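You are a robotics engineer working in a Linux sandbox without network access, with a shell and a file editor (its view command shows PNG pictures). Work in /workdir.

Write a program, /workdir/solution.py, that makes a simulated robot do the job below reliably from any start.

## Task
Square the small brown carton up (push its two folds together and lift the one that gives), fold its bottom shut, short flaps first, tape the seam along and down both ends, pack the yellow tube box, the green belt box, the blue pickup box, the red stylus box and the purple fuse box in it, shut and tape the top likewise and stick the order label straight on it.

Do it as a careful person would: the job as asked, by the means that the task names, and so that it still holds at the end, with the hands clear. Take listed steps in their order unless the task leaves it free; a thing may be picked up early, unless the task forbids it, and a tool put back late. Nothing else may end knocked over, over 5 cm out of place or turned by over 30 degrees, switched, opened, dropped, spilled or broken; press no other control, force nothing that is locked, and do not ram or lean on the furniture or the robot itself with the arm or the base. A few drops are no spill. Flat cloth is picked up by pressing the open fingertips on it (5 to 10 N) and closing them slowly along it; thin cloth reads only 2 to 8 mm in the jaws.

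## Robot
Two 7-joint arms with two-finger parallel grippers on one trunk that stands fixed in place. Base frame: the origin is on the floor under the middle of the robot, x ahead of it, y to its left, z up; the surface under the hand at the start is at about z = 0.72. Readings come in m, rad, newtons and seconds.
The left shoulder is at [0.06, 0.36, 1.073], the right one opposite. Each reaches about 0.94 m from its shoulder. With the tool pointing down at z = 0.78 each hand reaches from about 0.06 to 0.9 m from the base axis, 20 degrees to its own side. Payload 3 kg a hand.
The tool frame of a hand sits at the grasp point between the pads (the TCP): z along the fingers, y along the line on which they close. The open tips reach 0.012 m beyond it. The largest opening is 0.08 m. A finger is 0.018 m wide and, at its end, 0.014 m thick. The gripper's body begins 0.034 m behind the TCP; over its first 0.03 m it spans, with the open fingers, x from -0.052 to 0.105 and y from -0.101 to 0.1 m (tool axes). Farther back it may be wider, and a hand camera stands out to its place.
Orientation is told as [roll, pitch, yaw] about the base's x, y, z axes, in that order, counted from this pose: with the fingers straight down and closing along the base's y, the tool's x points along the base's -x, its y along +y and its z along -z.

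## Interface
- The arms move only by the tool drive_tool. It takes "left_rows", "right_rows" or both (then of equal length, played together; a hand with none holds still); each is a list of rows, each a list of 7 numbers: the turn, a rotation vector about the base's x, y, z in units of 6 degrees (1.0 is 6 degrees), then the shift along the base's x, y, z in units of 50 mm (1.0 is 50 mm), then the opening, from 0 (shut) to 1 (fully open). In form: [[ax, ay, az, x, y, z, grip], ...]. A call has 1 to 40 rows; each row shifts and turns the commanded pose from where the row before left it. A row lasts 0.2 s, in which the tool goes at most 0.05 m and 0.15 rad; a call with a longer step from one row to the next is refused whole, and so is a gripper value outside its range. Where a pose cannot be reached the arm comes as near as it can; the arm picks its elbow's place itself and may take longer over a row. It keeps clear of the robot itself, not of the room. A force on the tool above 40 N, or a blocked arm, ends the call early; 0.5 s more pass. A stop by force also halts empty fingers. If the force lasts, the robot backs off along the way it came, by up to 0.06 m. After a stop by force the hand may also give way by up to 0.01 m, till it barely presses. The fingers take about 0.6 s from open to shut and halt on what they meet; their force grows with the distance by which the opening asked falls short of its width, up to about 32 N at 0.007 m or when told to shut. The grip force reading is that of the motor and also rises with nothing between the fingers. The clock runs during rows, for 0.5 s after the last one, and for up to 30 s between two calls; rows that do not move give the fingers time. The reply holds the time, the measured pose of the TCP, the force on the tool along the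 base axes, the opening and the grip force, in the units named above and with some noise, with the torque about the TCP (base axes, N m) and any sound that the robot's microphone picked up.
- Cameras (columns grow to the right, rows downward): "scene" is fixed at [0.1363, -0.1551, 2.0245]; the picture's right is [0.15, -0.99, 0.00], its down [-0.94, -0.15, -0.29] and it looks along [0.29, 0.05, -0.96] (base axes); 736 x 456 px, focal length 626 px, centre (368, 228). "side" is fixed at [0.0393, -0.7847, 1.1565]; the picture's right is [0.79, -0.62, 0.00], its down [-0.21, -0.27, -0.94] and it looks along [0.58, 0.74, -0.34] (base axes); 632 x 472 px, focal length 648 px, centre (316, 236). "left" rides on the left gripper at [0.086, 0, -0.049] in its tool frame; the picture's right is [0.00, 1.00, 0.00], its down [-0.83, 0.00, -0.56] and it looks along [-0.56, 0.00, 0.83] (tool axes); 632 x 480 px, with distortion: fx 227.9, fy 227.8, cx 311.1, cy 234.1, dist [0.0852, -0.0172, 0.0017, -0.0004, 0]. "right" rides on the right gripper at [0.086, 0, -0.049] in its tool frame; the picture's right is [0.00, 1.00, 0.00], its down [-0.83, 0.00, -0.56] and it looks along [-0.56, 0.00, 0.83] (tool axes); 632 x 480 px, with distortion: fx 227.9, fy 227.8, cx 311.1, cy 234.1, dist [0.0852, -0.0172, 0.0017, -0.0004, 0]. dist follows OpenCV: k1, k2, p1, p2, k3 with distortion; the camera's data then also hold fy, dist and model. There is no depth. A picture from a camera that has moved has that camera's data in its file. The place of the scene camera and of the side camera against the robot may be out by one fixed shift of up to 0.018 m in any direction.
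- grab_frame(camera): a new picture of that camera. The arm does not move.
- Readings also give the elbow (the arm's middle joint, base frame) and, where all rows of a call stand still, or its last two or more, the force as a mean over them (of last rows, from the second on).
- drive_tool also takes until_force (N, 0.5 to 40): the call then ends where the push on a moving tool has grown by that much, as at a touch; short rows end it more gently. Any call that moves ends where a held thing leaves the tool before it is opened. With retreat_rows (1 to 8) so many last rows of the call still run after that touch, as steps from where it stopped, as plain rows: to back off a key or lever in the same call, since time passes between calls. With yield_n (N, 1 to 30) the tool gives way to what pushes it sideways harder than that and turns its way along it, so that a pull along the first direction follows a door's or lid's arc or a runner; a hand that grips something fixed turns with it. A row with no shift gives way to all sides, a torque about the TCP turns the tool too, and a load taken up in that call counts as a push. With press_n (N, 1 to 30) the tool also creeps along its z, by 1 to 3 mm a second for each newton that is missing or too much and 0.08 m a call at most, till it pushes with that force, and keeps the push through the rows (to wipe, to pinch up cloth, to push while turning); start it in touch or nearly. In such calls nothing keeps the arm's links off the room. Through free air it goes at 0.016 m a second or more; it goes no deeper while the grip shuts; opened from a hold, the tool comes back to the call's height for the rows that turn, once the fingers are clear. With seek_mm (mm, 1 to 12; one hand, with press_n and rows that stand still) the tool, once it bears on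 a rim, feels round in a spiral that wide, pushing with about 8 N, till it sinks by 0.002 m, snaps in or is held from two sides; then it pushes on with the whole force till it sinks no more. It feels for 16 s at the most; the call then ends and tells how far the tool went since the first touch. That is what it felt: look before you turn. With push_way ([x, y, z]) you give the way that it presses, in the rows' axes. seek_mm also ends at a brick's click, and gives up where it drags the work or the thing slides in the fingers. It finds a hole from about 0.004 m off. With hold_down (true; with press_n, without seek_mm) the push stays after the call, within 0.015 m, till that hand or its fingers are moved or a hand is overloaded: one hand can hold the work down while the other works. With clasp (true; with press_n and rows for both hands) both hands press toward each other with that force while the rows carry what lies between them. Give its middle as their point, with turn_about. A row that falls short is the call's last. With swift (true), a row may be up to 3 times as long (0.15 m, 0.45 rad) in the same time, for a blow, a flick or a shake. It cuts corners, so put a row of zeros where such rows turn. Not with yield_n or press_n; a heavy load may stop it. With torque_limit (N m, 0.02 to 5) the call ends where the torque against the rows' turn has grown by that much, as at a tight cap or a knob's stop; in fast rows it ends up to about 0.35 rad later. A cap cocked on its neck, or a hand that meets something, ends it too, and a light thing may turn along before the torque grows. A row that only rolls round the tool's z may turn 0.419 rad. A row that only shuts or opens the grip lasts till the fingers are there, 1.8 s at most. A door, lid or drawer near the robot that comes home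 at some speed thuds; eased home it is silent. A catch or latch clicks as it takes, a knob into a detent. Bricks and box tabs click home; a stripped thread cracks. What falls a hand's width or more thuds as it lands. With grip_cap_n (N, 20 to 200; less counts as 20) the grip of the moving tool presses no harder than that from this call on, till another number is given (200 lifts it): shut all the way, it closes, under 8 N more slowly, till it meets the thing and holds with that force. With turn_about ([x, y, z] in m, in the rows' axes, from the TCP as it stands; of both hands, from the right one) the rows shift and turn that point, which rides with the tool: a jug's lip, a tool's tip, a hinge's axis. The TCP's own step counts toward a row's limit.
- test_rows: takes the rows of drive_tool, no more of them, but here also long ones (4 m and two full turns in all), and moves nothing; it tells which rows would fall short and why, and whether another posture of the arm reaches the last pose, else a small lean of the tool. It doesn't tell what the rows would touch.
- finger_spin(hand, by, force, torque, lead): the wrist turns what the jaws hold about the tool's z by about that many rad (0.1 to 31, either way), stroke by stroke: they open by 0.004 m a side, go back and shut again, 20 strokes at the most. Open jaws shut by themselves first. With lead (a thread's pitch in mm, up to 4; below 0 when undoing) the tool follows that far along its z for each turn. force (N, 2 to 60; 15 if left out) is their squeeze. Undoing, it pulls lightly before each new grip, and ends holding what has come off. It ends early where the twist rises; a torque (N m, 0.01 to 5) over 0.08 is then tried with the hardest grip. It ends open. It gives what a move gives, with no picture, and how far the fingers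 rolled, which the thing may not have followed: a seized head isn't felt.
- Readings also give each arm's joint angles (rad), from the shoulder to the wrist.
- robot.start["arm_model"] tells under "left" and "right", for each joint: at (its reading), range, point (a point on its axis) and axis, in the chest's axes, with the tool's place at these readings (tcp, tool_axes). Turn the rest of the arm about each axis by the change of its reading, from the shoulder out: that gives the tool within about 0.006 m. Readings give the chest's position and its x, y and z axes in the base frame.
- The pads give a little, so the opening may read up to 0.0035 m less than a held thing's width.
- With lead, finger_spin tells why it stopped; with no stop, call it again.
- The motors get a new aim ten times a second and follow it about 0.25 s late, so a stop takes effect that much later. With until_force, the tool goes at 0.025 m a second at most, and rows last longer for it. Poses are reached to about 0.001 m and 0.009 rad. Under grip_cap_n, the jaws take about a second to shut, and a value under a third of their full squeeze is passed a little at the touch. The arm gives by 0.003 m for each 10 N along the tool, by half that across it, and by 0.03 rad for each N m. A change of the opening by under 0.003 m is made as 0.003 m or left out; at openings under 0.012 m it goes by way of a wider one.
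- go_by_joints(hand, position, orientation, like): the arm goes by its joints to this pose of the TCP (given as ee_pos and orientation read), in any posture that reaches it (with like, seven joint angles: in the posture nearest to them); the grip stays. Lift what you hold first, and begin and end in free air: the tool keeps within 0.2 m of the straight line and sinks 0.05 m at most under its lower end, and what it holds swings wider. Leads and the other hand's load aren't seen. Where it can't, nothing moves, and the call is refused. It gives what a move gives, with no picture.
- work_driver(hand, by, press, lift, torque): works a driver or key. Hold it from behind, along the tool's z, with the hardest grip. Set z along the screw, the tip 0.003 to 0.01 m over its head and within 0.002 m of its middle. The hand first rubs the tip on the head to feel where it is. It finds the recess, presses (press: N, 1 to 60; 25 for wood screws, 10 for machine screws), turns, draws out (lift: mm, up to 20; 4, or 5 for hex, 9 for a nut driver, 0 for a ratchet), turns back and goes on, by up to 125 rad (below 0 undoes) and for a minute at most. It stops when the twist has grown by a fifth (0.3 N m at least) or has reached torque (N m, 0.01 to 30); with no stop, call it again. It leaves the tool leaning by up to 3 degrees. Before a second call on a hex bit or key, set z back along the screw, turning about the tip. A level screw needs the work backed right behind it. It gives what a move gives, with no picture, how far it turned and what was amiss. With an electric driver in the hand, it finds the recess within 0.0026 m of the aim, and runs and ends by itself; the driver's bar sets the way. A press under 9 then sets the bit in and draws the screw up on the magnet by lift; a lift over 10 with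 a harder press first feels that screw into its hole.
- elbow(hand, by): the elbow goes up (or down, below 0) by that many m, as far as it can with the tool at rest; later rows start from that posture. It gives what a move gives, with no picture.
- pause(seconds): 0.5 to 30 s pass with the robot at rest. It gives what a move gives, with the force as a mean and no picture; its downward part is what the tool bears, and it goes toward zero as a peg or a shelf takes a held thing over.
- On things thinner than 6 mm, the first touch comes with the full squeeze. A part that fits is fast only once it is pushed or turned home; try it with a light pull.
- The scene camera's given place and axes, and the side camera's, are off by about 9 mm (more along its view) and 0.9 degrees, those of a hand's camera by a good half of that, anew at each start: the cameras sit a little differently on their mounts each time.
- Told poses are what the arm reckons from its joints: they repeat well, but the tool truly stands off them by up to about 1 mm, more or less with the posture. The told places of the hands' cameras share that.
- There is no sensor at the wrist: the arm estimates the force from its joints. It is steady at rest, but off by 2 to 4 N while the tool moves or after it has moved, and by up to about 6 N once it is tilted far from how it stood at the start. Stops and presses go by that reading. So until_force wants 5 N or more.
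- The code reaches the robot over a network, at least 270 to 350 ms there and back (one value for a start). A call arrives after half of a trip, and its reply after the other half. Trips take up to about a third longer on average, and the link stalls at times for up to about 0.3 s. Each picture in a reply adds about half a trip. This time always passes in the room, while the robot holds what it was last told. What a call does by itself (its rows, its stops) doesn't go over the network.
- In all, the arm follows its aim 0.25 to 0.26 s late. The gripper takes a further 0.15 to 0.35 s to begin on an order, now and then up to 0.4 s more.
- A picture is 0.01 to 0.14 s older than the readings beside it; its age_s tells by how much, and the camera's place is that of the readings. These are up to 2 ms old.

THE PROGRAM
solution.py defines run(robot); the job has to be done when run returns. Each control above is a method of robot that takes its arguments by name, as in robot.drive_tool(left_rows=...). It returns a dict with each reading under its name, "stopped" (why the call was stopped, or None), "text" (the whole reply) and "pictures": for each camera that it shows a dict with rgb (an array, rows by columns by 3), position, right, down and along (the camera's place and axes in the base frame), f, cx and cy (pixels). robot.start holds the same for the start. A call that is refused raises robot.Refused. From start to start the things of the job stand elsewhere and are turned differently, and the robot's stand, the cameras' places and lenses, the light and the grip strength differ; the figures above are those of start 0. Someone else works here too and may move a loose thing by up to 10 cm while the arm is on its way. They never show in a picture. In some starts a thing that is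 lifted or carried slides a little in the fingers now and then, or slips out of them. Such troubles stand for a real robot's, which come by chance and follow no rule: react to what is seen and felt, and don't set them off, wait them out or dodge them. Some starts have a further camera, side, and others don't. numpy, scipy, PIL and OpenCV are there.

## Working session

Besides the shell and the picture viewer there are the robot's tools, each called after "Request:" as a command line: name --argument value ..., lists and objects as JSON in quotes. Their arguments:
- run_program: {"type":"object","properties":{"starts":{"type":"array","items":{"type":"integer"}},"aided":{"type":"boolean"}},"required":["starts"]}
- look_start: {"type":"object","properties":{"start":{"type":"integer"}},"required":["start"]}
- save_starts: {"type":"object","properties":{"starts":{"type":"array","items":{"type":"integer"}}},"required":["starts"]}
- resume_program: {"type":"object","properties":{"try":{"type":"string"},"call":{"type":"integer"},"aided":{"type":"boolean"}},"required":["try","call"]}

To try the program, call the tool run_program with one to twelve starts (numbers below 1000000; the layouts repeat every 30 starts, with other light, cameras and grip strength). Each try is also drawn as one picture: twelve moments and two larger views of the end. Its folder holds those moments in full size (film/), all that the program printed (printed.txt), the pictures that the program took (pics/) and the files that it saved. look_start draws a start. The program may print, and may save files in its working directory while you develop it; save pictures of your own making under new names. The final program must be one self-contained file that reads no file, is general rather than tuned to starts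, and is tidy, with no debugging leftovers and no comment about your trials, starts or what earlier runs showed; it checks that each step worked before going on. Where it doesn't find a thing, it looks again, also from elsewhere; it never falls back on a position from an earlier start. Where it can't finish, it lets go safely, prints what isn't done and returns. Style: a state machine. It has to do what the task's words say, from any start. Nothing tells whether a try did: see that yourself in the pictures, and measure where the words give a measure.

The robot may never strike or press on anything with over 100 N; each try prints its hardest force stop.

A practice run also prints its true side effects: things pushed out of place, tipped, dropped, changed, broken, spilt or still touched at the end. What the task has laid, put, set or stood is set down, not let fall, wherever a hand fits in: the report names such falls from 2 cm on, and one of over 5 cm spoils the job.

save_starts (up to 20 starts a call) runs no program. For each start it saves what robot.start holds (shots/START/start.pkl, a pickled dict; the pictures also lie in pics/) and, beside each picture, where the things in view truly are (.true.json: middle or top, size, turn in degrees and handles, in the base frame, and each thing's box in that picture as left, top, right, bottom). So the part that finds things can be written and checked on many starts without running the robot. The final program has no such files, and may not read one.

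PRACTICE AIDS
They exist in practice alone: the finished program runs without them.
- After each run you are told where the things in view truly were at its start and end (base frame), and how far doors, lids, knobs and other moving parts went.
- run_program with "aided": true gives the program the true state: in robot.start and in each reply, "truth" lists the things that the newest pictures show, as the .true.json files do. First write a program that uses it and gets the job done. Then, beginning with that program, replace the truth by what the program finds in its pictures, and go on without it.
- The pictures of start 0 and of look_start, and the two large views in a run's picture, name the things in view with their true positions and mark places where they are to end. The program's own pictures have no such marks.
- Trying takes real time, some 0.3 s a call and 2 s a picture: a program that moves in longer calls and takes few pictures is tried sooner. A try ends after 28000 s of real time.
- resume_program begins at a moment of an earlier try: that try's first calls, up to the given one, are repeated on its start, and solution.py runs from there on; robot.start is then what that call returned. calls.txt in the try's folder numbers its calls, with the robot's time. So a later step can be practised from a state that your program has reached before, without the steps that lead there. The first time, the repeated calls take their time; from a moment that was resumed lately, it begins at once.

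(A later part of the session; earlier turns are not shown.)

Request:
run_program --starts '[3006,2011,1005,3025,3020]' --aided true

```text
start 3006: the program ran to its end; ended at 62 s after 24 calls; force stops 0; side effects: sc carton is still touched; sc carton right is still touched; sc carton left is still touched; picture: runs/098_start3006/film.png
truly, at the start (base frame, m): small brown carton middle [0.635, -0.082, 0.732], turned -90.0 degrees; yellow tube box middle [0.854, 0.085, 0.742], turned 112.0 degrees; small brown carton inside top [0.598, -0.083, 0.801], turned -90.0 degrees; green belt box middle [0.705, 0.105, 0.741], turned -90.0 degrees; blue pickup box middle [0.819, 0.2, 0.745], turned 20.0 degrees; red stylus box middle [0.62, 0.07, 0.743], turned -90.0 degrees; purple fuse box middle [0.554, 0.093, 0.741], turned 40.0 degrees; order label middle [0.723, -0.408, 0.805], turned -90.0 degrees; small brown carton back bottom flap middle [0.557, -0.217, 0.74], turned to 0.0 degrees (shut 90.0, open 0.0); small brown carton back wall middle [0.635, -0.217, 0.74], turned to 178.0 degrees (shut 90.0, open 0.0); small brown carton front bottom flap middle [0.557, -0.082, 0.732], turned to 0.0 degrees (shut 90.0, open 0.0); packing job board middle [0.66, -0.2, 0.725], turned -90.0 degrees; small brown carton left bottom flap middle [0.561, -0.05, 0.738], turned to 0.0 degrees (shut 90.0, open 0.0); small brown carton back top flap middle [0.713, -0.217, 0.74], turned to 0.0 degrees (shut 90.0, open 0.0); small brown carton left wall middle [0.635, -0.05, 0.738], turned to 2.0 degrees (shut 90.0, open 0.0); small brown carton front top flap middle [0.713, -0.082, 0.732], turned to 0.0 degrees (shut 90.0, open 0.0)
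truly, at the end (base frame, m): small brown carton middle [0.636, -0.083, 0.732], turned -90.0 degrees; yellow tube box middle [0.854, 0.085, 0.742], turned 111.0 degrees; small brown carton inside top [0.599, -0.083, 0.801], turned -90.0 degrees; green belt box middle [0.705, 0.105, 0.741], turned -90.0 degrees; blue pickup box middle [0.819, 0.2, 0.745], turned 20.0 degrees; red stylus box middle [0.62, 0.07, 0.743], turned -90.0 degrees; purple fuse box middle [0.554, 0.093, 0.741], turned 40.0 degrees; order label middle [0.723, -0.408, 0.805], turned -90.0 degrees; small brown carton back wall middle [0.635, -0.218, 0.75], turned to 173.9 degrees (shut 90.0, open 0.0); small brown carton left wall middle [0.637, -0.05, 0.743], turned to 6.1 degrees (shut 90.0, open 0.0); small brown carton back bottom flap middle [0.558, -0.217, 0.75], turned to 0.0 degrees (shut 90.0, open 0.0); packing job board middle [0.66, -0.2, 0.725], turned -90.0 degrees; small brown carton left bottom flap middle [0.563, -0.05, 0.743], turned to 0.0 degrees (shut 90.0, open 0.0); small brown carton left top flap middle [0.71, -0.051, 0.743], turned to 0.0 degrees (shut 90.0, open 0.0); small brown carton back top flap middle [0.713, -0.218, 0.75], turned to 0.0 degrees (shut 90.0, open 0.0); small brown carton front bottom flap middle [0.559, -0.083, 0.732], turned to 0.0 degrees (shut 90.0, open 0.0)
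truly, parts that move: small brown carton back bottom flap turns from 90 (shut) to 0 (open) degrees: 0 at the start, 0 to 0 on the way, 0 at the end; small brown carton back wall turns from 90 (shut) to 0 (open) degrees: 178 at the start, 173.9 to 178 on the way, 173.9 at the end; small brown carton front bottom flap turns from 90 (shut) to 0 (open) degrees: 0 at the start, 0 to 0 on the way, 0 at the end; small brown carton left bottom flap turns from 90 (shut) to 0 (open) degrees: 0 at the start, 0 to 0 on the way, 0 at the end; small brown carton back top flap turns from 90 (shut) to 0 (open) degrees: 0 at the start, 0 to 0 on the way, 0 at the end; small brown carton left wall turns from 90 (shut) to 0 (open) degrees: 2 at the start, 2 to 6.1 on the way, 6.1 at the end; small brown carton front top flap turns from 90 (shut) to 0 (open) degrees: 0 at the start, 0 to 0 on the way, 0 at the end; small brown carton left top flap turns from 90 (shut) to 0 (open) degrees: 0 at the start, 0 to 0 on the way, 0 at the end
x0.63 F0 -0.2 | p4 F8>7 (2.0, 1) | p6 F11>10 (2.0, 2) | p8 F13>14 (2.0, 2) | p10 F17>16 (2.0, 2) | p12 F20>20 (6.1, 0)

start 2011: the program ran to its end; ended at 43 s after 19 calls; force stops 0; side effects: sc carton is still touched; sc carton right is still touched; sc carton back is still touched; sc carton left is still touched; picture: runs/098_start2011/film.png
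truly, at the start (base frame, m): small brown carton middle [0.635, 0.118, 0.732], turned -90.0 degrees; yellow tube box middle [0.857, 0.286, 0.742], turned 63.0 degrees; small brown carton inside top [0.598, 0.117, 0.801], turned -90.0 degrees; green belt box middle [0.705, 0.305, 0.741], turned -90.0 degrees; blue pickup box middle [0.538, 0.398, 0.745], turned 97.0 degrees; red stylus box middle [0.62, 0.27, 0.743], turned -90.0 degrees; purple fuse box middle [0.562, 0.3, 0.741], turned -116.0 degrees; order label middle [0.723, -0.208, 0.805], turned -90.0 degrees; small brown carton back wall middle [0.635, -0.017, 0.74], turned to 178.0 degrees (shut 90.0, open 0.0); small brown carton back bottom flap middle [0.557, -0.017, 0.74], turned to 0.0 degrees (shut 90.0, open 0.0); small brown carton right bottom flap middle [0.561, -0.05, 0.734], turned to -0.0 degrees (shut 90.0, open 0.0); small brown carton back top flap middle [0.713, -0.017, 0.74], turned to 0.0 degrees (shut 90.0, open 0.0); packing job board middle [0.66, 0.0, 0.725], turned -90.0 degrees; small brown carton front bottom flap middle [0.557, 0.118, 0.732], turned to 0.0 degrees (shut 90.0, open 0.0); small brown carton left wall middle [0.635, 0.15, 0.738], turned to 2.0 degrees (shut 90.0, open 0.0); small brown carton left bottom flap middle [0.561, 0.15, 0.738], turned to 0.0 degrees (shut 90.0, open 0.0)
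truly, at the end (base frame, m): small brown carton middle [0.635, 0.117, 0.732], turned -90.0 degrees; yellow tube box middle [0.857, 0.286, 0.742], turned 64.0 degrees; small brown carton inside top [0.598, 0.117, 0.801], turned -90.0 degrees; green belt box middle [0.705, 0.305, 0.741], turned -90.0 degrees; blue pickup box middle [0.538, 0.398, 0.745], turned 97.0 degrees; red stylus box middle [0.62, 0.27, 0.743], turned -90.0 degrees; purple fuse box middle [0.562, 0.3, 0.741], turned -116.0 degrees; order label middle [0.723, -0.208, 0.805], turned -90.0 degrees; small brown carton back wall middle [0.635, -0.017, 0.749], turned to 174.2 degrees (shut 90.0, open 0.0); small brown carton right bottom flap middle [0.561, -0.05, 0.739], turned to -0.0 degrees (shut 90.0, open 0.0); small brown carton left wall middle [0.635, 0.15, 0.742], turned to 5.8 degrees (shut 90.0, open 0.0); small brown carton back bottom flap middle [0.557, -0.017, 0.749], turned to 0.0 degrees (shut 90.0, open 0.0); packing job board middle [0.66, 0.0, 0.725], turned -90.0 degrees; small brown carton left top flap middle [0.709, 0.15, 0.742], turned to 0.0 degrees (shut 90.0, open 0.0); small brown carton left bottom flap middle [0.561, 0.15, 0.742], turned to 0.0 degrees (shut 90.0, open 0.0); small brown carton back top flap middle [0.713, -0.017, 0.749], turned to 0.0 degrees (shut 90.0, open 0.0)
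truly, parts that move: small brown carton back wall turns from 90 (shut) to 0 (open) degrees: 178 at the start, 174.2 to 178 on the way, 174.2 at the end; small brown carton back bottom flap turns from 90 (shut) to 0 (open) degrees: 0 at the start, 0 to 0 on the way, 0 at the end; small brown carton right bottom flap turns from 90 (shut) to 0 (open) degrees: -0 at the start, -0 to -0 on the way, -0 at the end; small brown carton back top flap turns from 90 (shut) to 0 (open) degrees: 0 at the start, 0 to 0 on the way, 0 at the end; small brown carton front bottom flap turns from 90 (shut) to 0 (open) degrees: 0 at the start, 0 to 0 on the way, 0 at the end; small brown carton left wall turns from 90 (shut) to 0 (open) degrees: 2 at the start, 2 to 5.8 on the way, 5.8 at the end; small brown carton left bottom flap turns from 90 (shut) to 0 (open) degrees: 0 at the start, 0 to 0 on the way, 0 at the end; small brown carton left top flap turns from 90 (shut) to 0 (open) degrees: 0 at the start, 0 to 0 on the way, 0 at the end
x0.64 F0 -1.7 | p4 F8>8 (2.0, 2) | p6 F11>11 (2.0, 2) | p8 F15>14 (5.7, 0)

start 1005: the program ran to its end; ended at 51 s after 19 calls; force stops 0; side effects: sc carton is still touched; sc carton right is still touched; sc carton left is still touched; picture: runs/098_start1005/film.png
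truly, at the start (base frame, m): small brown carton middle [0.532, 0.12, 0.732], turned -90.0 degrees; yellow tube box middle [0.681, 0.308, 0.747], turned -90.0 degrees; small brown carton inside top [0.495, 0.12, 0.801], turned -90.0 degrees; green belt box middle [0.601, 0.308, 0.741], turned -90.0 degrees; blue pickup box middle [0.424, 0.383, 0.747], turned 166.0 degrees; red stylus box middle [0.516, 0.272, 0.743], turned -90.0 degrees; purple fuse box middle [0.437, 0.265, 0.741], turned 22.0 degrees; order label middle [0.621, -0.205, 0.805], turned -90.0 degrees; small brown carton back bottom flap middle [0.455, -0.015, 0.74], turned to 0.0 degrees (shut 90.0, open 0.0); small brown carton right bottom flap middle [0.459, -0.048, 0.734], turned to -0.0 degrees (shut 90.0, open 0.0); small brown carton back wall middle [0.533, -0.015, 0.74], turned to 178.0 degrees (shut 90.0, open 0.0); packing job board middle [0.557, 0.002, 0.725], turned -90.0 degrees; small brown carton back top flap middle [0.61, -0.015, 0.74], turned to 0.0 degrees (shut 90.0, open 0.0); small brown carton front bottom flap middle [0.454, 0.119, 0.732], turned to 0.0 degrees (shut 90.0, open 0.0); small brown carton left bottom flap middle [0.458, 0.152, 0.738], turned to 0.0 degrees (shut 90.0, open 0.0); small brown carton left wall middle [0.532, 0.152, 0.738], turned to 2.0 degrees (shut 90.0, open 0.0)
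truly, at the end (base frame, m): small brown carton middle [0.533, 0.119, 0.732], turned -90.0 degrees; yellow tube box middle [0.681, 0.308, 0.747], turned -90.0 degrees; small brown carton inside top [0.496, 0.118, 0.801], turned -90.0 degrees; green belt box middle [0.601, 0.308, 0.741], turned -90.0 degrees; blue pickup box middle [0.424, 0.383, 0.747], turned 166.0 degrees; red stylus box middle [0.516, 0.272, 0.743], turned -90.0 degrees; purple fuse box middle [0.437, 0.265, 0.741], turned 22.0 degrees; order label middle [0.621, -0.205, 0.805], turned -90.0 degrees; small brown carton back wall middle [0.533, -0.016, 0.749], turned to 174.3 degrees (shut 90.0, open 0.0); small brown carton right bottom flap middle [0.46, -0.049, 0.738], turned to -0.0 degrees (shut 90.0, open 0.0); small brown carton left wall middle [0.533, 0.152, 0.742], turned to 5.7 degrees (shut 90.0, open 0.0); small brown carton back bottom flap middle [0.456, -0.016, 0.749], turned to 0.0 degrees (shut 90.0, open 0.0); packing job board middle [0.557, 0.002, 0.725], turned -90.0 degrees; small brown carton left top flap middle [0.606, 0.152, 0.742], turned to 0.0 degrees (shut 90.0, open 0.0); small brown carton left bottom flap middle [0.459, 0.151, 0.742], turned to 0.0 degrees (shut 90.0, open 0.0); small brown carton back top flap middle [0.611, -0.015, 0.749], turned to 0.0 degrees (shut 90.0, open 0.0)
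truly, parts that move: small brown carton back bottom flap turns from 90 (shut) to 0 (open) degrees: 0 at the start, 0 to 0 on the way, 0 at the end; small brown carton right bottom flap turns from 90 (shut) to 0 (open) degrees: -0 at the start, -0 to -0 on the way, -0 at the end; small brown carton back wall turns from 90 (shut) to 0 (open) degrees: 178 at the start, 174.3 to 178 on the way, 174.3 at the end; small brown carton back top flap turns from 90 (shut) to 0 (open) degrees: 0 at the start, 0 to 0 on the way, 0 at the end; small brown carton front bottom flap turns from 90 (shut) to 0 (open) degrees: 0 at the start, 0 to 0 on the way, 0 at the end; small brown carton left bottom flap turns from 90 (shut) to 0 (open) degrees: 0 at the start, 0 to 0 on the way, 0 at the end; small brown carton left wall turns from 90 (shut) to 0 (open) degrees: 2 at the start, 2 to 5.7 on the way, 5.7 at the end; small brown carton left top flap turns from 90 (shut) to 0 (open) degrees: 0 at the start, 0 to 0 on the way, 0 at the end
x0.53 F0 0.7 | p4 F9>7 (2.0, 1) | p6 F14>13 (2.0, 2) | p8 F16>16 (5.7, 0)

start 3025: the program ran to its end; ended at 49 s after 20 calls; force stops 0; side effects: sc carton is still touched; sc carton right is still touched; sc carton back is still touched; sc carton left is still touched; picture: runs/098_start3025/film.png
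truly, at the start (base frame, m): small brown carton middle [0.435, 0.018, 0.732], turned -90.0 degrees; yellow tube box middle [0.585, 0.205, 0.747], turned -90.0 degrees; small brown carton inside top [0.398, 0.017, 0.801], turned -90.0 degrees; green belt box middle [0.505, 0.205, 0.741], turned -90.0 degrees; blue pickup box middle [0.42, 0.25, 0.747], turned -90.0 degrees; red stylus box middle [0.42, 0.17, 0.743], turned -90.0 degrees; purple fuse box middle [0.34, 0.205, 0.741], turned -90.0 degrees; order label middle [0.523, -0.308, 0.805], turned -90.0 degrees; carton leaflet middle [0.733, -0.1, 0.853], turned -90.0 degrees; small brown carton back top flap middle [0.513, -0.117, 0.74], turned to 0.0 degrees (shut 90.0, open 0.0); label feeder middle [0.561, -0.308, 0.767], turned -90.0 degrees; small brown carton front top flap middle [0.513, 0.018, 0.732], turned to 0.0 degrees (shut 90.0, open 0.0); packing job board middle [0.46, -0.1, 0.725], turned -90.0 degrees; small brown carton back wall middle [0.435, -0.117, 0.74], turned to 178.0 degrees (shut 90.0, open 0.0); small brown carton left top flap middle [0.509, 0.05, 0.738], turned to 0.0 degrees (shut 90.0, open 0.0); small brown carton left wall middle [0.435, 0.05, 0.738], turned to 2.0 degrees (shut 90.0, open 0.0)
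truly, at the end (base frame, m): small brown carton middle [0.435, 0.018, 0.732], turned -90.0 degrees; yellow tube box middle [0.585, 0.205, 0.747], turned -90.0 degrees; small brown carton inside top [0.398, 0.018, 0.801], turned -90.0 degrees; green belt box middle [0.505, 0.205, 0.741], turned -90.0 degrees; blue pickup box middle [0.42, 0.25, 0.747], turned -90.0 degrees; red stylus box middle [0.42, 0.17, 0.743], turned -90.0 degrees; purple fuse box middle [0.34, 0.205, 0.741], turned -90.0 degrees; order label middle [0.523, -0.308, 0.805], turned -90.0 degrees; small brown carton back wall middle [0.434, -0.117, 0.749], turned to 174.3 degrees (shut 90.0, open 0.0); small brown carton left wall middle [0.435, 0.051, 0.742], turned to 5.8 degrees (shut 90.0, open 0.0); small brown carton back bottom flap middle [0.357, -0.116, 0.749], turned to 0.0 degrees (shut 90.0, open 0.0); packing job board middle [0.46, -0.1, 0.725], turned -90.0 degrees; small brown carton left top flap middle [0.509, 0.05, 0.742], turned to 0.0 degrees (shut 90.0, open 0.0); small brown carton left bottom flap middle [0.362, 0.051, 0.742], turned to 0.0 degrees (shut 90.0, open 0.0); small brown carton back top flap middle [0.512, -0.117, 0.749], turned to 0.0 degrees (shut 90.0, open 0.0); small brown carton front top flap middle [0.513, 0.017, 0.732], turned to 0.0 degrees (shut 90.0, open 0.0)
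truly, parts that move: small brown carton back top flap turns from 90 (shut) to 0 (open) degrees: 0 at the start, 0 to 0 on the way, 0 at the end; small brown carton front top flap turns from 90 (shut) to 0 (open) degrees: 0 at the start, 0 to 0 on the way, 0 at the end; small brown carton back wall turns from 90 (shut) to 0 (open) degrees: 178 at the start, 174.3 to 178 on the way, 174.3 at the end; small brown carton left top flap turns from 90 (shut) to 0 (open) degrees: 0 at the start, 0 to 0 on the way, 0 at the end; small brown carton left wall turns from 90 (shut) to 0 (open) degrees: 2 at the start, 2 to 5.8 on the way, 5.8 at the end; small brown carton left bottom flap turns from 90 (shut) to 0 (open) degrees: 0 at the start, 0 to 0 on the way, 0 at the end; small brown carton front bottom flap turns from 90 (shut) to 0 (open) degrees: 0 at the start, 0 to 0 on the way, 0 at the end; small brown carton right wall turns from 90 (shut) to 0 (open) degrees: 2 at the start, 2 to 5.8 on the way, 5.8 at the end
x0.44 F0 -1.4 | p4 F8>8 (2.0, 1) | p6 F14>12 (2.0, 2) | p8 F16>16 (5.8, 0)

start 3020: the program ran to its end; ended at 52 s after 20 calls; force stops 0; side effects: sc carton is still touched; sc carton right is still touched; sc carton left is still touched; picture: runs/098_start3020/film.png
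truly, at the start (base frame, m): small brown carton middle [0.485, 0.118, 0.732], turned -90.0 degrees; yellow tube box middle [0.635, 0.305, 0.747], turned -90.0 degrees; small brown carton inside top [0.448, 0.117, 0.801], turned -90.0 degrees; green belt box middle [0.555, 0.305, 0.741], turned -90.0 degrees; blue pickup box middle [0.47, 0.35, 0.747], turned -90.0 degrees; red stylus box middle [0.47, 0.27, 0.743], turned -90.0 degrees; purple fuse box middle [0.39, 0.305, 0.741], turned -90.0 degrees; order label middle [0.573, -0.208, 0.805], turned -90.0 degrees; small brown carton back wall middle [0.485, -0.017, 0.74], turned to 178.0 degrees (shut 90.0, open 0.0); small brown carton back top flap middle [0.563, -0.017, 0.74], turned to 0.0 degrees (shut 90.0, open 0.0); packing job board middle [0.51, 0.0, 0.725], turned -90.0 degrees; small brown carton back bottom flap middle [0.407, -0.017, 0.74], turned to 0.0 degrees (shut 90.0, open 0.0); label feeder middle [0.611, -0.208, 0.767], turned -90.0 degrees; small brown carton front top flap middle [0.563, 0.118, 0.732], turned to 0.0 degrees (shut 90.0, open 0.0); carton leaflet middle [0.783, 0.0, 0.853], turned -90.0 degrees; small brown carton left wall middle [0.485, 0.15, 0.738], turned to 2.0 degrees (shut 90.0, open 0.0)
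truly, at the end (base frame, m): small brown carton middle [0.485, 0.118, 0.732], turned -90.0 degrees; yellow tube box middle [0.635, 0.305, 0.747], turned -90.0 degrees; small brown carton inside top [0.448, 0.118, 0.801], turned -90.0 degrees; green belt box middle [0.555, 0.305, 0.741], turned -90.0 degrees; blue pickup box middle [0.47, 0.35, 0.747], turned -90.0 degrees; red stylus box middle [0.47, 0.27, 0.743], turned -90.0 degrees; purple fuse box middle [0.39, 0.305, 0.741], turned -90.0 degrees; order label middle [0.573, -0.208, 0.805], turned -90.0 degrees; small brown carton back wall middle [0.484, -0.017, 0.749], turned to 174.3 degrees (shut 90.0, open 0.0); small brown carton left wall middle [0.485, 0.151, 0.742], turned to 5.7 degrees (shut 90.0, open 0.0); small brown carton back bottom flap middle [0.407, -0.016, 0.749], turned to 0.0 degrees (shut 90.0, open 0.0); packing job board middle [0.51, 0.0, 0.725], turned -90.0 degrees; small brown carton left bottom flap middle [0.412, 0.151, 0.742], turned to 0.0 degrees (shut 90.0, open 0.0); small brown carton left top flap middle [0.559, 0.15, 0.742], turned to 0.0 degrees (shut 90.0, open 0.0); small brown carton back top flap middle [0.562, -0.017, 0.749], turned to 0.0 degrees (shut 90.0, open 0.0); small brown carton front bottom flap middle [0.408, 0.118, 0.732], turned to 0.0 degrees (shut 90.0, open 0.0)
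truly, parts that move: small brown carton back wall turns from 90 (shut) to 0 (open) degrees: 178 at the start, 174.3 to 178 on the way, 174.3 at the end; small brown carton back top flap turns from 90 (shut) to 0 (open) degrees: 0 at the start, 0 to 0 on the way, 0 at the end; small brown carton back bottom flap turns from 90 (shut) to 0 (open) degrees: 0 at the start, 0 to 0 on the way, 0 at the end; small brown carton front top flap turns from 90 (shut) to 0 (open) degrees: 0 at the start, 0 to 0 on the way, 0 at the end; small brown carton left wall turns from 90 (shut) to 0 (open) degrees: 2 at the start, 2 to 5.8 on the way, 5.7 at the end; small brown carton left bottom flap turns from 90 (shut) to 0 (open) degrees: 0 at the start, 0 to 0 on the way, 0 at the end; small brown carton front bottom flap turns from 90 (shut) to 0 (open) degrees: 0 at the start, 0 to 0 on the way, 0 at the end; small brown carton left top flap turns from 90 (shut) to 0 (open) degrees: 0 at the start, 0 to 0 on the way, 0 at the end
x0.48 F0 -1.3 | p4 F11>10 (2.0, 1) | p6 F14>14 (2.0, 1) | p8 F18>19 (5.8, 0)
```

```bash
cd /workdir; cat dev/vis.py | head -50; awk '$2>395 && $2<450' runs/095_start3000/calls.txt | tr '\n' ';' | cut -c1-1500
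```

```text
"""Replays recorded pictures through the program's Eyes."""
import sys,os,pickle,time,glob; sys.path.insert(0,'/workdir')
from dev.data import *
exec(open('/workdir/dev/prog.py').read()); exec(open('/workdir/dev/h_truth.py').read().split('class TrueEyes')[0])
def unflat(o):
    if isinstance(o,tuple) and len(o)==2 and o[0] in ('Block','Carton','Pose'): return globals()[o[0]](**{k:unflat(v) for k,v in o[1].items()})
    if isinstance(o,dict): return {k:unflat(v) for k,v in o.items()}
    return o
class Replay:
    def __init__(s): s.robot=s; s.g={}
    def grab_frame(s,camera): return {'pictures':{camera:pic(s.g[camera]['path'])}}
    def pose(s,h): return unflat(next(iter(s.g.values()))['aim'])[h]
    def width(s,h): return s.pose(h).opening or 0.02
def look(eyes,gs):
    eyes.arms.g={g['cam']:g for g in gs}; return eyes.look(*[g['cam'] for g in gs])
def groups(d):
    out=[]
    for g in grabs(d):
        if g['cam']=='scene': continue
        if out and len(out[-1])==1 and g['n']==out[-1][0]['n']+1 and g['cam']!=out[-1][0]['cam']: out[-1].append(g)
        else: out.append([g])
    return out
def surveyed(*pre):
    for d in runs(*(pre or ('05','06','07','08'))):
        try: G=groups(d)
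        except Exception: continue
        if len(G)>=3 and all(g[0]['state']=='survey' and len(g)==2 for g in G[:3]): yield d,G
def calibrated(d,G,fresh=False):
    f='/workdir/cal/'+d.split('/')[-1]+'.pkl'; e=Eyes(Replay())
    if fresh or not os.path.exists(f):
        v=look(e,G[0]); b0=e.find_board(v); v+=look(e,G[1])+look(e,G[2]); _,b,c=e.calibrate(v,b0)
        pickle.dump((e.mounts,e.casts,vars(b0),vars(b),c and vars(c)),open(f,'wb'))
    e.mounts,e.casts,b0,b,c=pickle.load(open(f,'rb'))
    return e,Block(**b0),Block(**b),c and Carton(**c)
def draw(view,g,solids,color=(0,255,255),free=True,im=None,scale=1):
    if im is None: im=cv2.resize(cv2.imread(g['path']),None,fx=scale,fy=scale,interpolation=cv2.INTER_CUBIC)
    for p in contours(view,solids,free=free)[1]: cv2.circle(im,tuple(((p+0.5)*scale*8).astype(int).tolist()),6,color,-1,cv2.LINE_AA,3)
    return im
from tools.mont import mont

def eyes_of(d):
    S=pickle.load(open(d+'/states.pkl','rb')); e=Eyes(Replay()); e.fits=[]; vars(e).update(unflat(S[-1]['eyes'])); return e,unflat(S[-1]['board'])
145 395.3 s drive_tool;146 395.8 s grab_frame;147 397.6 s drive_tool;148 400.1 s drive_tool;149 404.0 s drive_tool;150 408.3 s drive_tool;151 409.6 s drive_tool;152 412.3 s drive_tool;153 414.4 s go_by_joints;154 414.8 s grab_frame;155 415.4 s grab_frame;156 417.8 s drive_tool;157 421.1 s drive_tool;158 421.5 s grab_frame;159 422.0 s test_rows;160 426.4 s drive_tool;161 426.8 s grab_frame;162 428.4 s drive_tool;163 430.9 s drive_tool;164 433.4 s drive_tool;165 435.4 s drive_tool;166 438.9 s drive_tool;167 439.2 s grab_frame;168 439.8 s grab_frame;169 442.0 s drive_tool;170 444.0 s drive_tool;171 446.7 s drive_tool;172 447.1 s grab_frame;
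```

```bash
cd /workdir; ls -d runs/* | tail -5; wc -l src/*.py; cat build.sh; cat dev/h_o2.py; cat dev/h_opt.py
```

```text
runs/098_start1005
runs/098_start2011
runs/098_start3006
runs/098_start3020
runs/098_start3025
   148 src/00_head.py
   216 src/10_arms.py
   126 src/20_things.py
   133 src/25_fit.py
   443 src/30_eyes.py
   127 src/40_grasps.py
   209 src/50_paths.py
   766 src/60_job.py
  2168 total
#!/bin/bash
# build.sh [dev hook files...] -> solution.py ; prog.py is always the plain program
cd /workdir; cat src/[0-6]*.py > dev/prog.py; cat dev/prog.py "$@" > solution.py; python3 -m py_compile solution.py

STOP_AT=('stand',None); MAX_TROUBLES=0; STEPWISE=('square',)

STOP_AT=(None,None); MAX_TROUBLES=8
```

```bash
cd /workdir; cat src/00_head.py src/10_arms.py
```

```text
"""Erect, pack, tape and label a small carton with two arms.

The job is a state machine. After each action both hand cameras look at the carton, a model of it
is fitted to the pictures, and what is seen decides the next state. The usual way through is:

    survey, clear, square, stand,
    fold_short, fold_long, inspect_flaps, tape, inspect_tape, stow_gun,     (the bottom)
    tip_over, set_upright, spread, pack,
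    fold_short, fold_long, inspect_flaps, tape, inspect_tape, stow_gun,     (the top)
    label, press_label, inspect_label

Lengths are in metres, angles in degrees, and places in the robot's base frame unless told
otherwise.
"""
import functools
import itertools
import math
from collections import Counter
from contextlib import suppress
from dataclasses import dataclass, replace
from operator import itemgetter

import cv2
import numpy as np
from scipy.spatial.transform import Rotation

HANDS = ("left", "right")
X, Y, Z = np.eye(3)
TABLE_TOP, BOARD_TOP = 0.72, 0.73
FIRST = itemgetter(0)


# ------------------------------------------------------------------------------------ geometry

def vec(*values):
    return np.array(values, float)


def unit(v):
    return v / np.linalg.norm(v)


def sincos(angle):
    return math.sin(math.radians(angle)), math.cos(math.radians(angle))


def azimuth(angle):
    """The level unit vector at this angle from the base's x axis."""
    s, c = sincos(angle)
    return vec(c, s, 0)


def bearing(v):
    """The angle of a vector about the vertical."""
    return math.degrees(math.atan2(v[1], v[0]))


def wrap(angle, period=360):
    return (angle + period / 2) % period - period / 2


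def turn(rotvec):
    """The matrix of a rotation vector in radians."""
    return cv2.Rodrigues(np.asarray(rotvec, float))[0]


def rot(axis, angle):
    return turn(unit(axis) * math.radians(angle))


def rotvec(R):
    return Rotation.from_matrix(R).as_rotvec()


def frame(z, x):
    """Right-handed axes with this z, and with x as near as can be to the one given."""
    z = unit(z)
    x = unit(x - z * (x @ z))
    return np.column_stack([x, np.cross(z, x), z])


def ramp(value, low, high):
    return np.clip((value - low) / (high - low), 0, 1)


CORNERS = np.array(list(itertools.product((-1, 1), repeat=3)), float)


@functools.lru_cache(maxsize=None)
def cuboid_edges(size):
    """Spots along the edges of a cuboid, each with its tangent and the normals of its two faces."""
    spots = []
    for k, s, t in itertools.product(range(3), (-1, 1), (-1, 1)):
        along, first, second = np.roll(np.eye(3), -k, axis=0) * vec(1, s, t)[:, None]
        count = min(40, int(size[k] / 0.005))
        spots += [((first + second + along * share) * size / 2, along, first, second)
                  for share in np.linspace(-1, 1, count + 2)[1:-1]]
    return np.array(spots)


@dataclass
class Block:
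    """A cuboid, or just a frame: middle, axes (as columns) and edge lengths."""
    p: np.ndarray
    R: np.ndarray
    size: np.ndarray = None

    def point(self, x, y, z):
        return self.p + self.R @ vec(x, y, z)

    def part(self, middle, size):
        return Block(self.point(*middle), self.R, vec(*size))

    def corners(self):
        return self.p + (CORNERS * self.size / 2) @ self.R.T

    def edges(self):
        spots = cuboid_edges(tuple(self.size)) @ self.R.T
        spots[:, 0] += self.p
        return spots

    def distance(self, points):
        """Distance of each point from the surface, negative inside."""
        d = np.abs((points - self.p) @ self.R) - self.size / 2
        return np.linalg.norm(np.maximum(d, 0), axis=-1) + np.minimum(d.max(axis=-1), 0)

    def entry(self, eye, points):
        """Where rays from an eye enter the block: 1 at their points, infinite if they miss it."""
        start, way = (eye - self.p) @ self.R, (points - eye) @ self.R + 1e-12
        near, far = (-self.size / 2 - start) / way, (self.size / 2 - start) / way
        enter, leave = np.minimum(near, far).max(axis=-1), np.maximum(near, far).min(axis=-1)
        return np.where((0 < enter) & (enter < leave), enter, np.inf)


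class Disc(Block):
    """A flat round face in its frame's x-y plane, as wide as its block."""

    def edges(self):
        spokes = [azimuth(angle) for angle in range(0, 360, 6)]
        spots = np.array([(out * self.size[0] / 2, np.cross(Z, out), Z + out / 99, out / 99 - Z)
                          for out in spokes]) @ self.R.T
        spots[:, 0] += self.p
        return spots

    def entry(self, eye, points):
        return np.full(len(points), np.inf)


# ---------------------------------------------------------------------------------------- arms

OPEN, SHUT = 0.08, 0.0
FAST, SLOW, GENTLE = 0.24, 0.1, 0.02    # tool speeds in m/s
LIGHT_GRIP, TAPING_GRIP, FULL_GRIP = 20, 30, 200    # limits of the squeeze in newtons
FINGER_TIP = 0.012                      # beyond the grasp point
FINGER_EDGE = 0.009                     # half a finger's width
ROW_TIME, ROW_TURN, ROWS_PER_CALL = 0.2, 0.145, 40
PLAIN_POSTURE = [0.0, 0.0, 0.0, 2.2, 0.0, 0.9, 0.0]
ELBOW_AHEAD = [1.2, 0.6, 0.2, 2.1, -1.6, 1.3, 0.8]      # for the left hand pointing forward


class Trouble(Exception):
    """A step did not go as it should."""


class OutOfReach(Trouble):
    """An arm could not follow its path."""


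@dataclass
class Pose:
    """An aim for one hand, the speed to it, and the time to stay there."""
    p: np.ndarray
    R: np.ndarray
    opening: float = None
    speed: float = FAST
    wait: float = 0.0

    def __add__(self, shift):
        return replace(self, p=self.p + shift)

    def __sub__(self, shift):
        return replace(self, p=self.p - shift)

    def but(self, **changes):
        return replace(self, **changes)

    def back(self, distance):
        """The pose drawn back along the fingers."""
        return self - self.R[:, 2] * distance

    def at_height(self, z):
        return self + Z * (z - self.p[2])


def tip(point, R, opening=None, x=0.0, y=0.0, **how):
    """The pose that puts the spot (x, y) of the fingertips' plane on a point."""
    return Pose(point - R @ vec(x, y, FINGER_TIP), R, opening, **how)


def downward(camera_side, lean=0):
    """Axes of a hand that points down and leans toward the side on which its camera is."""
    s, c = sincos(lean)
    return frame(-Z * c - camera_side * s, camera_side)


def heading(hand, R):
    """The turn of a hand about the vertical, counted the way its wrist can go."""
    middle = -60 if hand == "left" else 60
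    return middle + wrap(bearing(-R[:, 0]) - middle)


class Arms:
    """Drives the hands through lists of poses and keeps the latest readings."""

    def __init__(self, robot):
        self.robot = robot
        self.reading = dict(robot.start)
        self.aim = {}
        self.heard = ""         # the sounds during the last move
        for hand in HANDS:
            self.aim[hand] = self.pose(hand).but(opening=self.width(hand))

    def pose(self, hand):
        R = Rotation.from_euler("xyz", self.reading[hand + "_orientation"]).as_matrix()
        return Pose(vec(*self.reading[hand + "_ee_pos"]), R @ downward(-X))

    def width(self, hand):
        return self.reading[hand + "_gripper_width"]

    def holds(self, hand):
        """Whether a hand that was told to shut has something between its fingers."""
        return self.aim[hand].opening == SHUT and self.width(hand) > 0.0015

    def settle(self, *hands):
        """Count the next rows from the measured pose; only for hands that touch nothing."""
        for hand in hands:
            self.aim[hand] = self.pose(hand).but(opening=self.aim[hand].opening)

    def move(self, left=None, right=None, **options):
        """Play the paths side by side; None in a path keeps that hand where it is.

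        Returns True if a touch asked for by until_force ended the move.
        """
        paths = {hand: path for hand, path in zip(HANDS, (left, right)) if path}
        rows, goal = self._rows(paths)
        self.heard = ""
        for first in range(0, len(rows[next(iter(paths))]), ROWS_PER_CALL):
            last = first + ROWS_PER_CALL
            part = {hand + "_rows": rows[hand][first:last] for hand in paths}
            reply = self._call(self.robot.drive_tool, **part, **options)
            missed = "out of reach" in reply["text"] and any(
                np.linalg.norm(self.aim[hand].p + np.sum(rows[hand][:last], axis=0)[3:6] * 0.05
                               - self.pose(hand).p) > 0.008 for hand in paths)
            if reply["stopped"] or missed:
                for hand in paths:
                    squeezing = self.reading[hand + "_grasp_force"] > 5
                    self.aim[hand].opening = SHUT if squeezing else self.width(hand)
                self.settle(*paths)
                if "until_force" in options and "as was asked" in str(reply["stopped"]):
                    return True
                raise Trouble(reply["stopped"]) if reply["stopped"] else OutOfReach(
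                    "a pose was out of reach")
        self.aim.update(goal)
        return False

    def travel(self, left=None, right=None, elbow_swing=0.35):
        """Take empty hands through free air, and leave their arms in a plain posture."""
        poses = {hand: pose for hand, pose in zip(HANDS, (left, right)) if pose}
        with suppress(OutOfReach):
            self.move(**{hand: [pose] for hand, pose in poses.items()})
        for hand, pose in poses.items():
            joints = self.reading[hand + "_joint angles"]
            wound = abs(joints[2]) > elbow_swing or abs(joints[4]) > 1.5 or joints[5] < 0.1
            if wound or np.linalg.norm(self.pose(hand).p - pose.p) > 0.01:
                try:
                    self.unwind(hand, pose)
                except OutOfReach:      # too cramped here: do it in the open space at the side
                    aside = vec(0.5, 0.4 if hand == "left" else -0.4, 1.1)
                    with suppress(OutOfReach):
                        self.move(**{hand: [Pose(aside, self.aim[hand].R)]})
                    self.unwind(hand, Pose(aside, downward(-X)))
                    self.move(**{hand: [pose]})
        self.settle(*poses)

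    def hold_down(self, force):
        """Let the left hand press down on what it touches, till it is moved again."""
        self.move([self.aim["left"].but(wait=0.8)], press_n=force, push_way=[0, 0, -1],
                  hold_down=True)

    def reaches(self, hand, path):
        """Whether the hand can follow a path from where it is."""
        rows = self._rows({hand: path})[0][hand][:ROWS_PER_CALL]
        try:
            return "every row is in reach" in self.robot.test_rows(**{hand + "_rows": rows})["text"]
        except self.robot.Refused:
            return False

    def unwind(self, hand, pose, like=PLAIN_POSTURE):
        """Go through free air to a pose, with the joints as near as can be to given angles."""
        angles = Rotation.from_matrix(pose.R @ downward(-X).T).as_euler("xyz")
        reply = self._call(self.robot.go_by_joints, hand=hand, position=pose.p.tolist(),
                           orientation=angles.tolist(), like=like)
        self.settle(hand)
        if reply["stopped"]:
            raise Trouble(reply["stopped"])

    def lift_elbow(self, hand, height):
        """Swing an elbow up to a height, as far as it goes, while the hand stays where it is."""
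        by = height - self.reading[hand + "_elbow"][2]
        if by > 0.03:
            with suppress(OutOfReach):
                self._call(self.robot.elbow, hand=hand, by=by)

    def _call(self, control, **arguments):
        try:
            reply = control(**arguments)
        except self.robot.Refused as refusal:
            raise OutOfReach(f"a move was refused: {refusal}") from refusal
        self.reading.update(reply)
        self.heard += "".join(line for line in reply["text"].splitlines()
                              if line.startswith("heard"))
        return reply

    def _rows(self, paths):
        """The rows for some paths, and the aims at which they end."""
        now = {hand: self.aim[hand] for hand in paths}
        rows = {hand: [] for hand in paths}
        for goals in itertools.zip_longest(*paths.values()):
            legs = {hand: Leg(hand, now[hand], goal or now[hand].but(wait=0))
                    for hand, goal in zip(paths, goals)}
            count = max(leg.count for leg in legs.values())
            still = round(max(leg.goal.wait for leg in legs.values()) / ROW_TIME)
            for hand, leg in legs.items():
                rows[hand] += leg.rows(count, still)
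                now[hand] = leg.goal.but(speed=FAST, wait=0)
        return rows, now


class Leg:
    """The straight way of one hand from a pose to the next."""

    def __init__(self, hand, start, goal):
        self.start = start
        self.goal = goal if goal.opening is not None else goal.but(opening=start.opening)
        self.shift = goal.p - start.p
        self.swing = np.zeros(3)
        if max(start.R[2, 2], goal.R[2, 2]) < -0.7:
            swing = heading(hand, goal.R) - heading(hand, start.R)
            if abs(swing) > 120:        # the shortest turn may be one that the wrist cannot make
                self.swing = Z * math.radians(swing)
        self.rest = rotvec(turn(-self.swing) @ goal.R @ start.R.T)
        angle = np.linalg.norm(self.swing + self.rest)
        self.count = max(1, math.ceil(np.linalg.norm(self.shift) / (goal.speed * ROW_TIME) - 1e-6),
                         math.ceil(angle / ROW_TURN))

    def rows(self, count, still):
        grip = float(np.clip(self.goal.opening / OPEN, 0, 1))
        turned = [turn(self.swing * f) @ turn(self.rest * f) for f in np.linspace(0, 1, count + 1)]
        shift = (self.shift / count / 0.05).tolist()
        rows = [(np.degrees(rotvec(b @ a.T)) / 6).round(9).tolist() + shift + [grip]
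                for a, b in zip(turned, turned[1:])]
        return rows + [[0.0] * 6 + [grip]] * still
```

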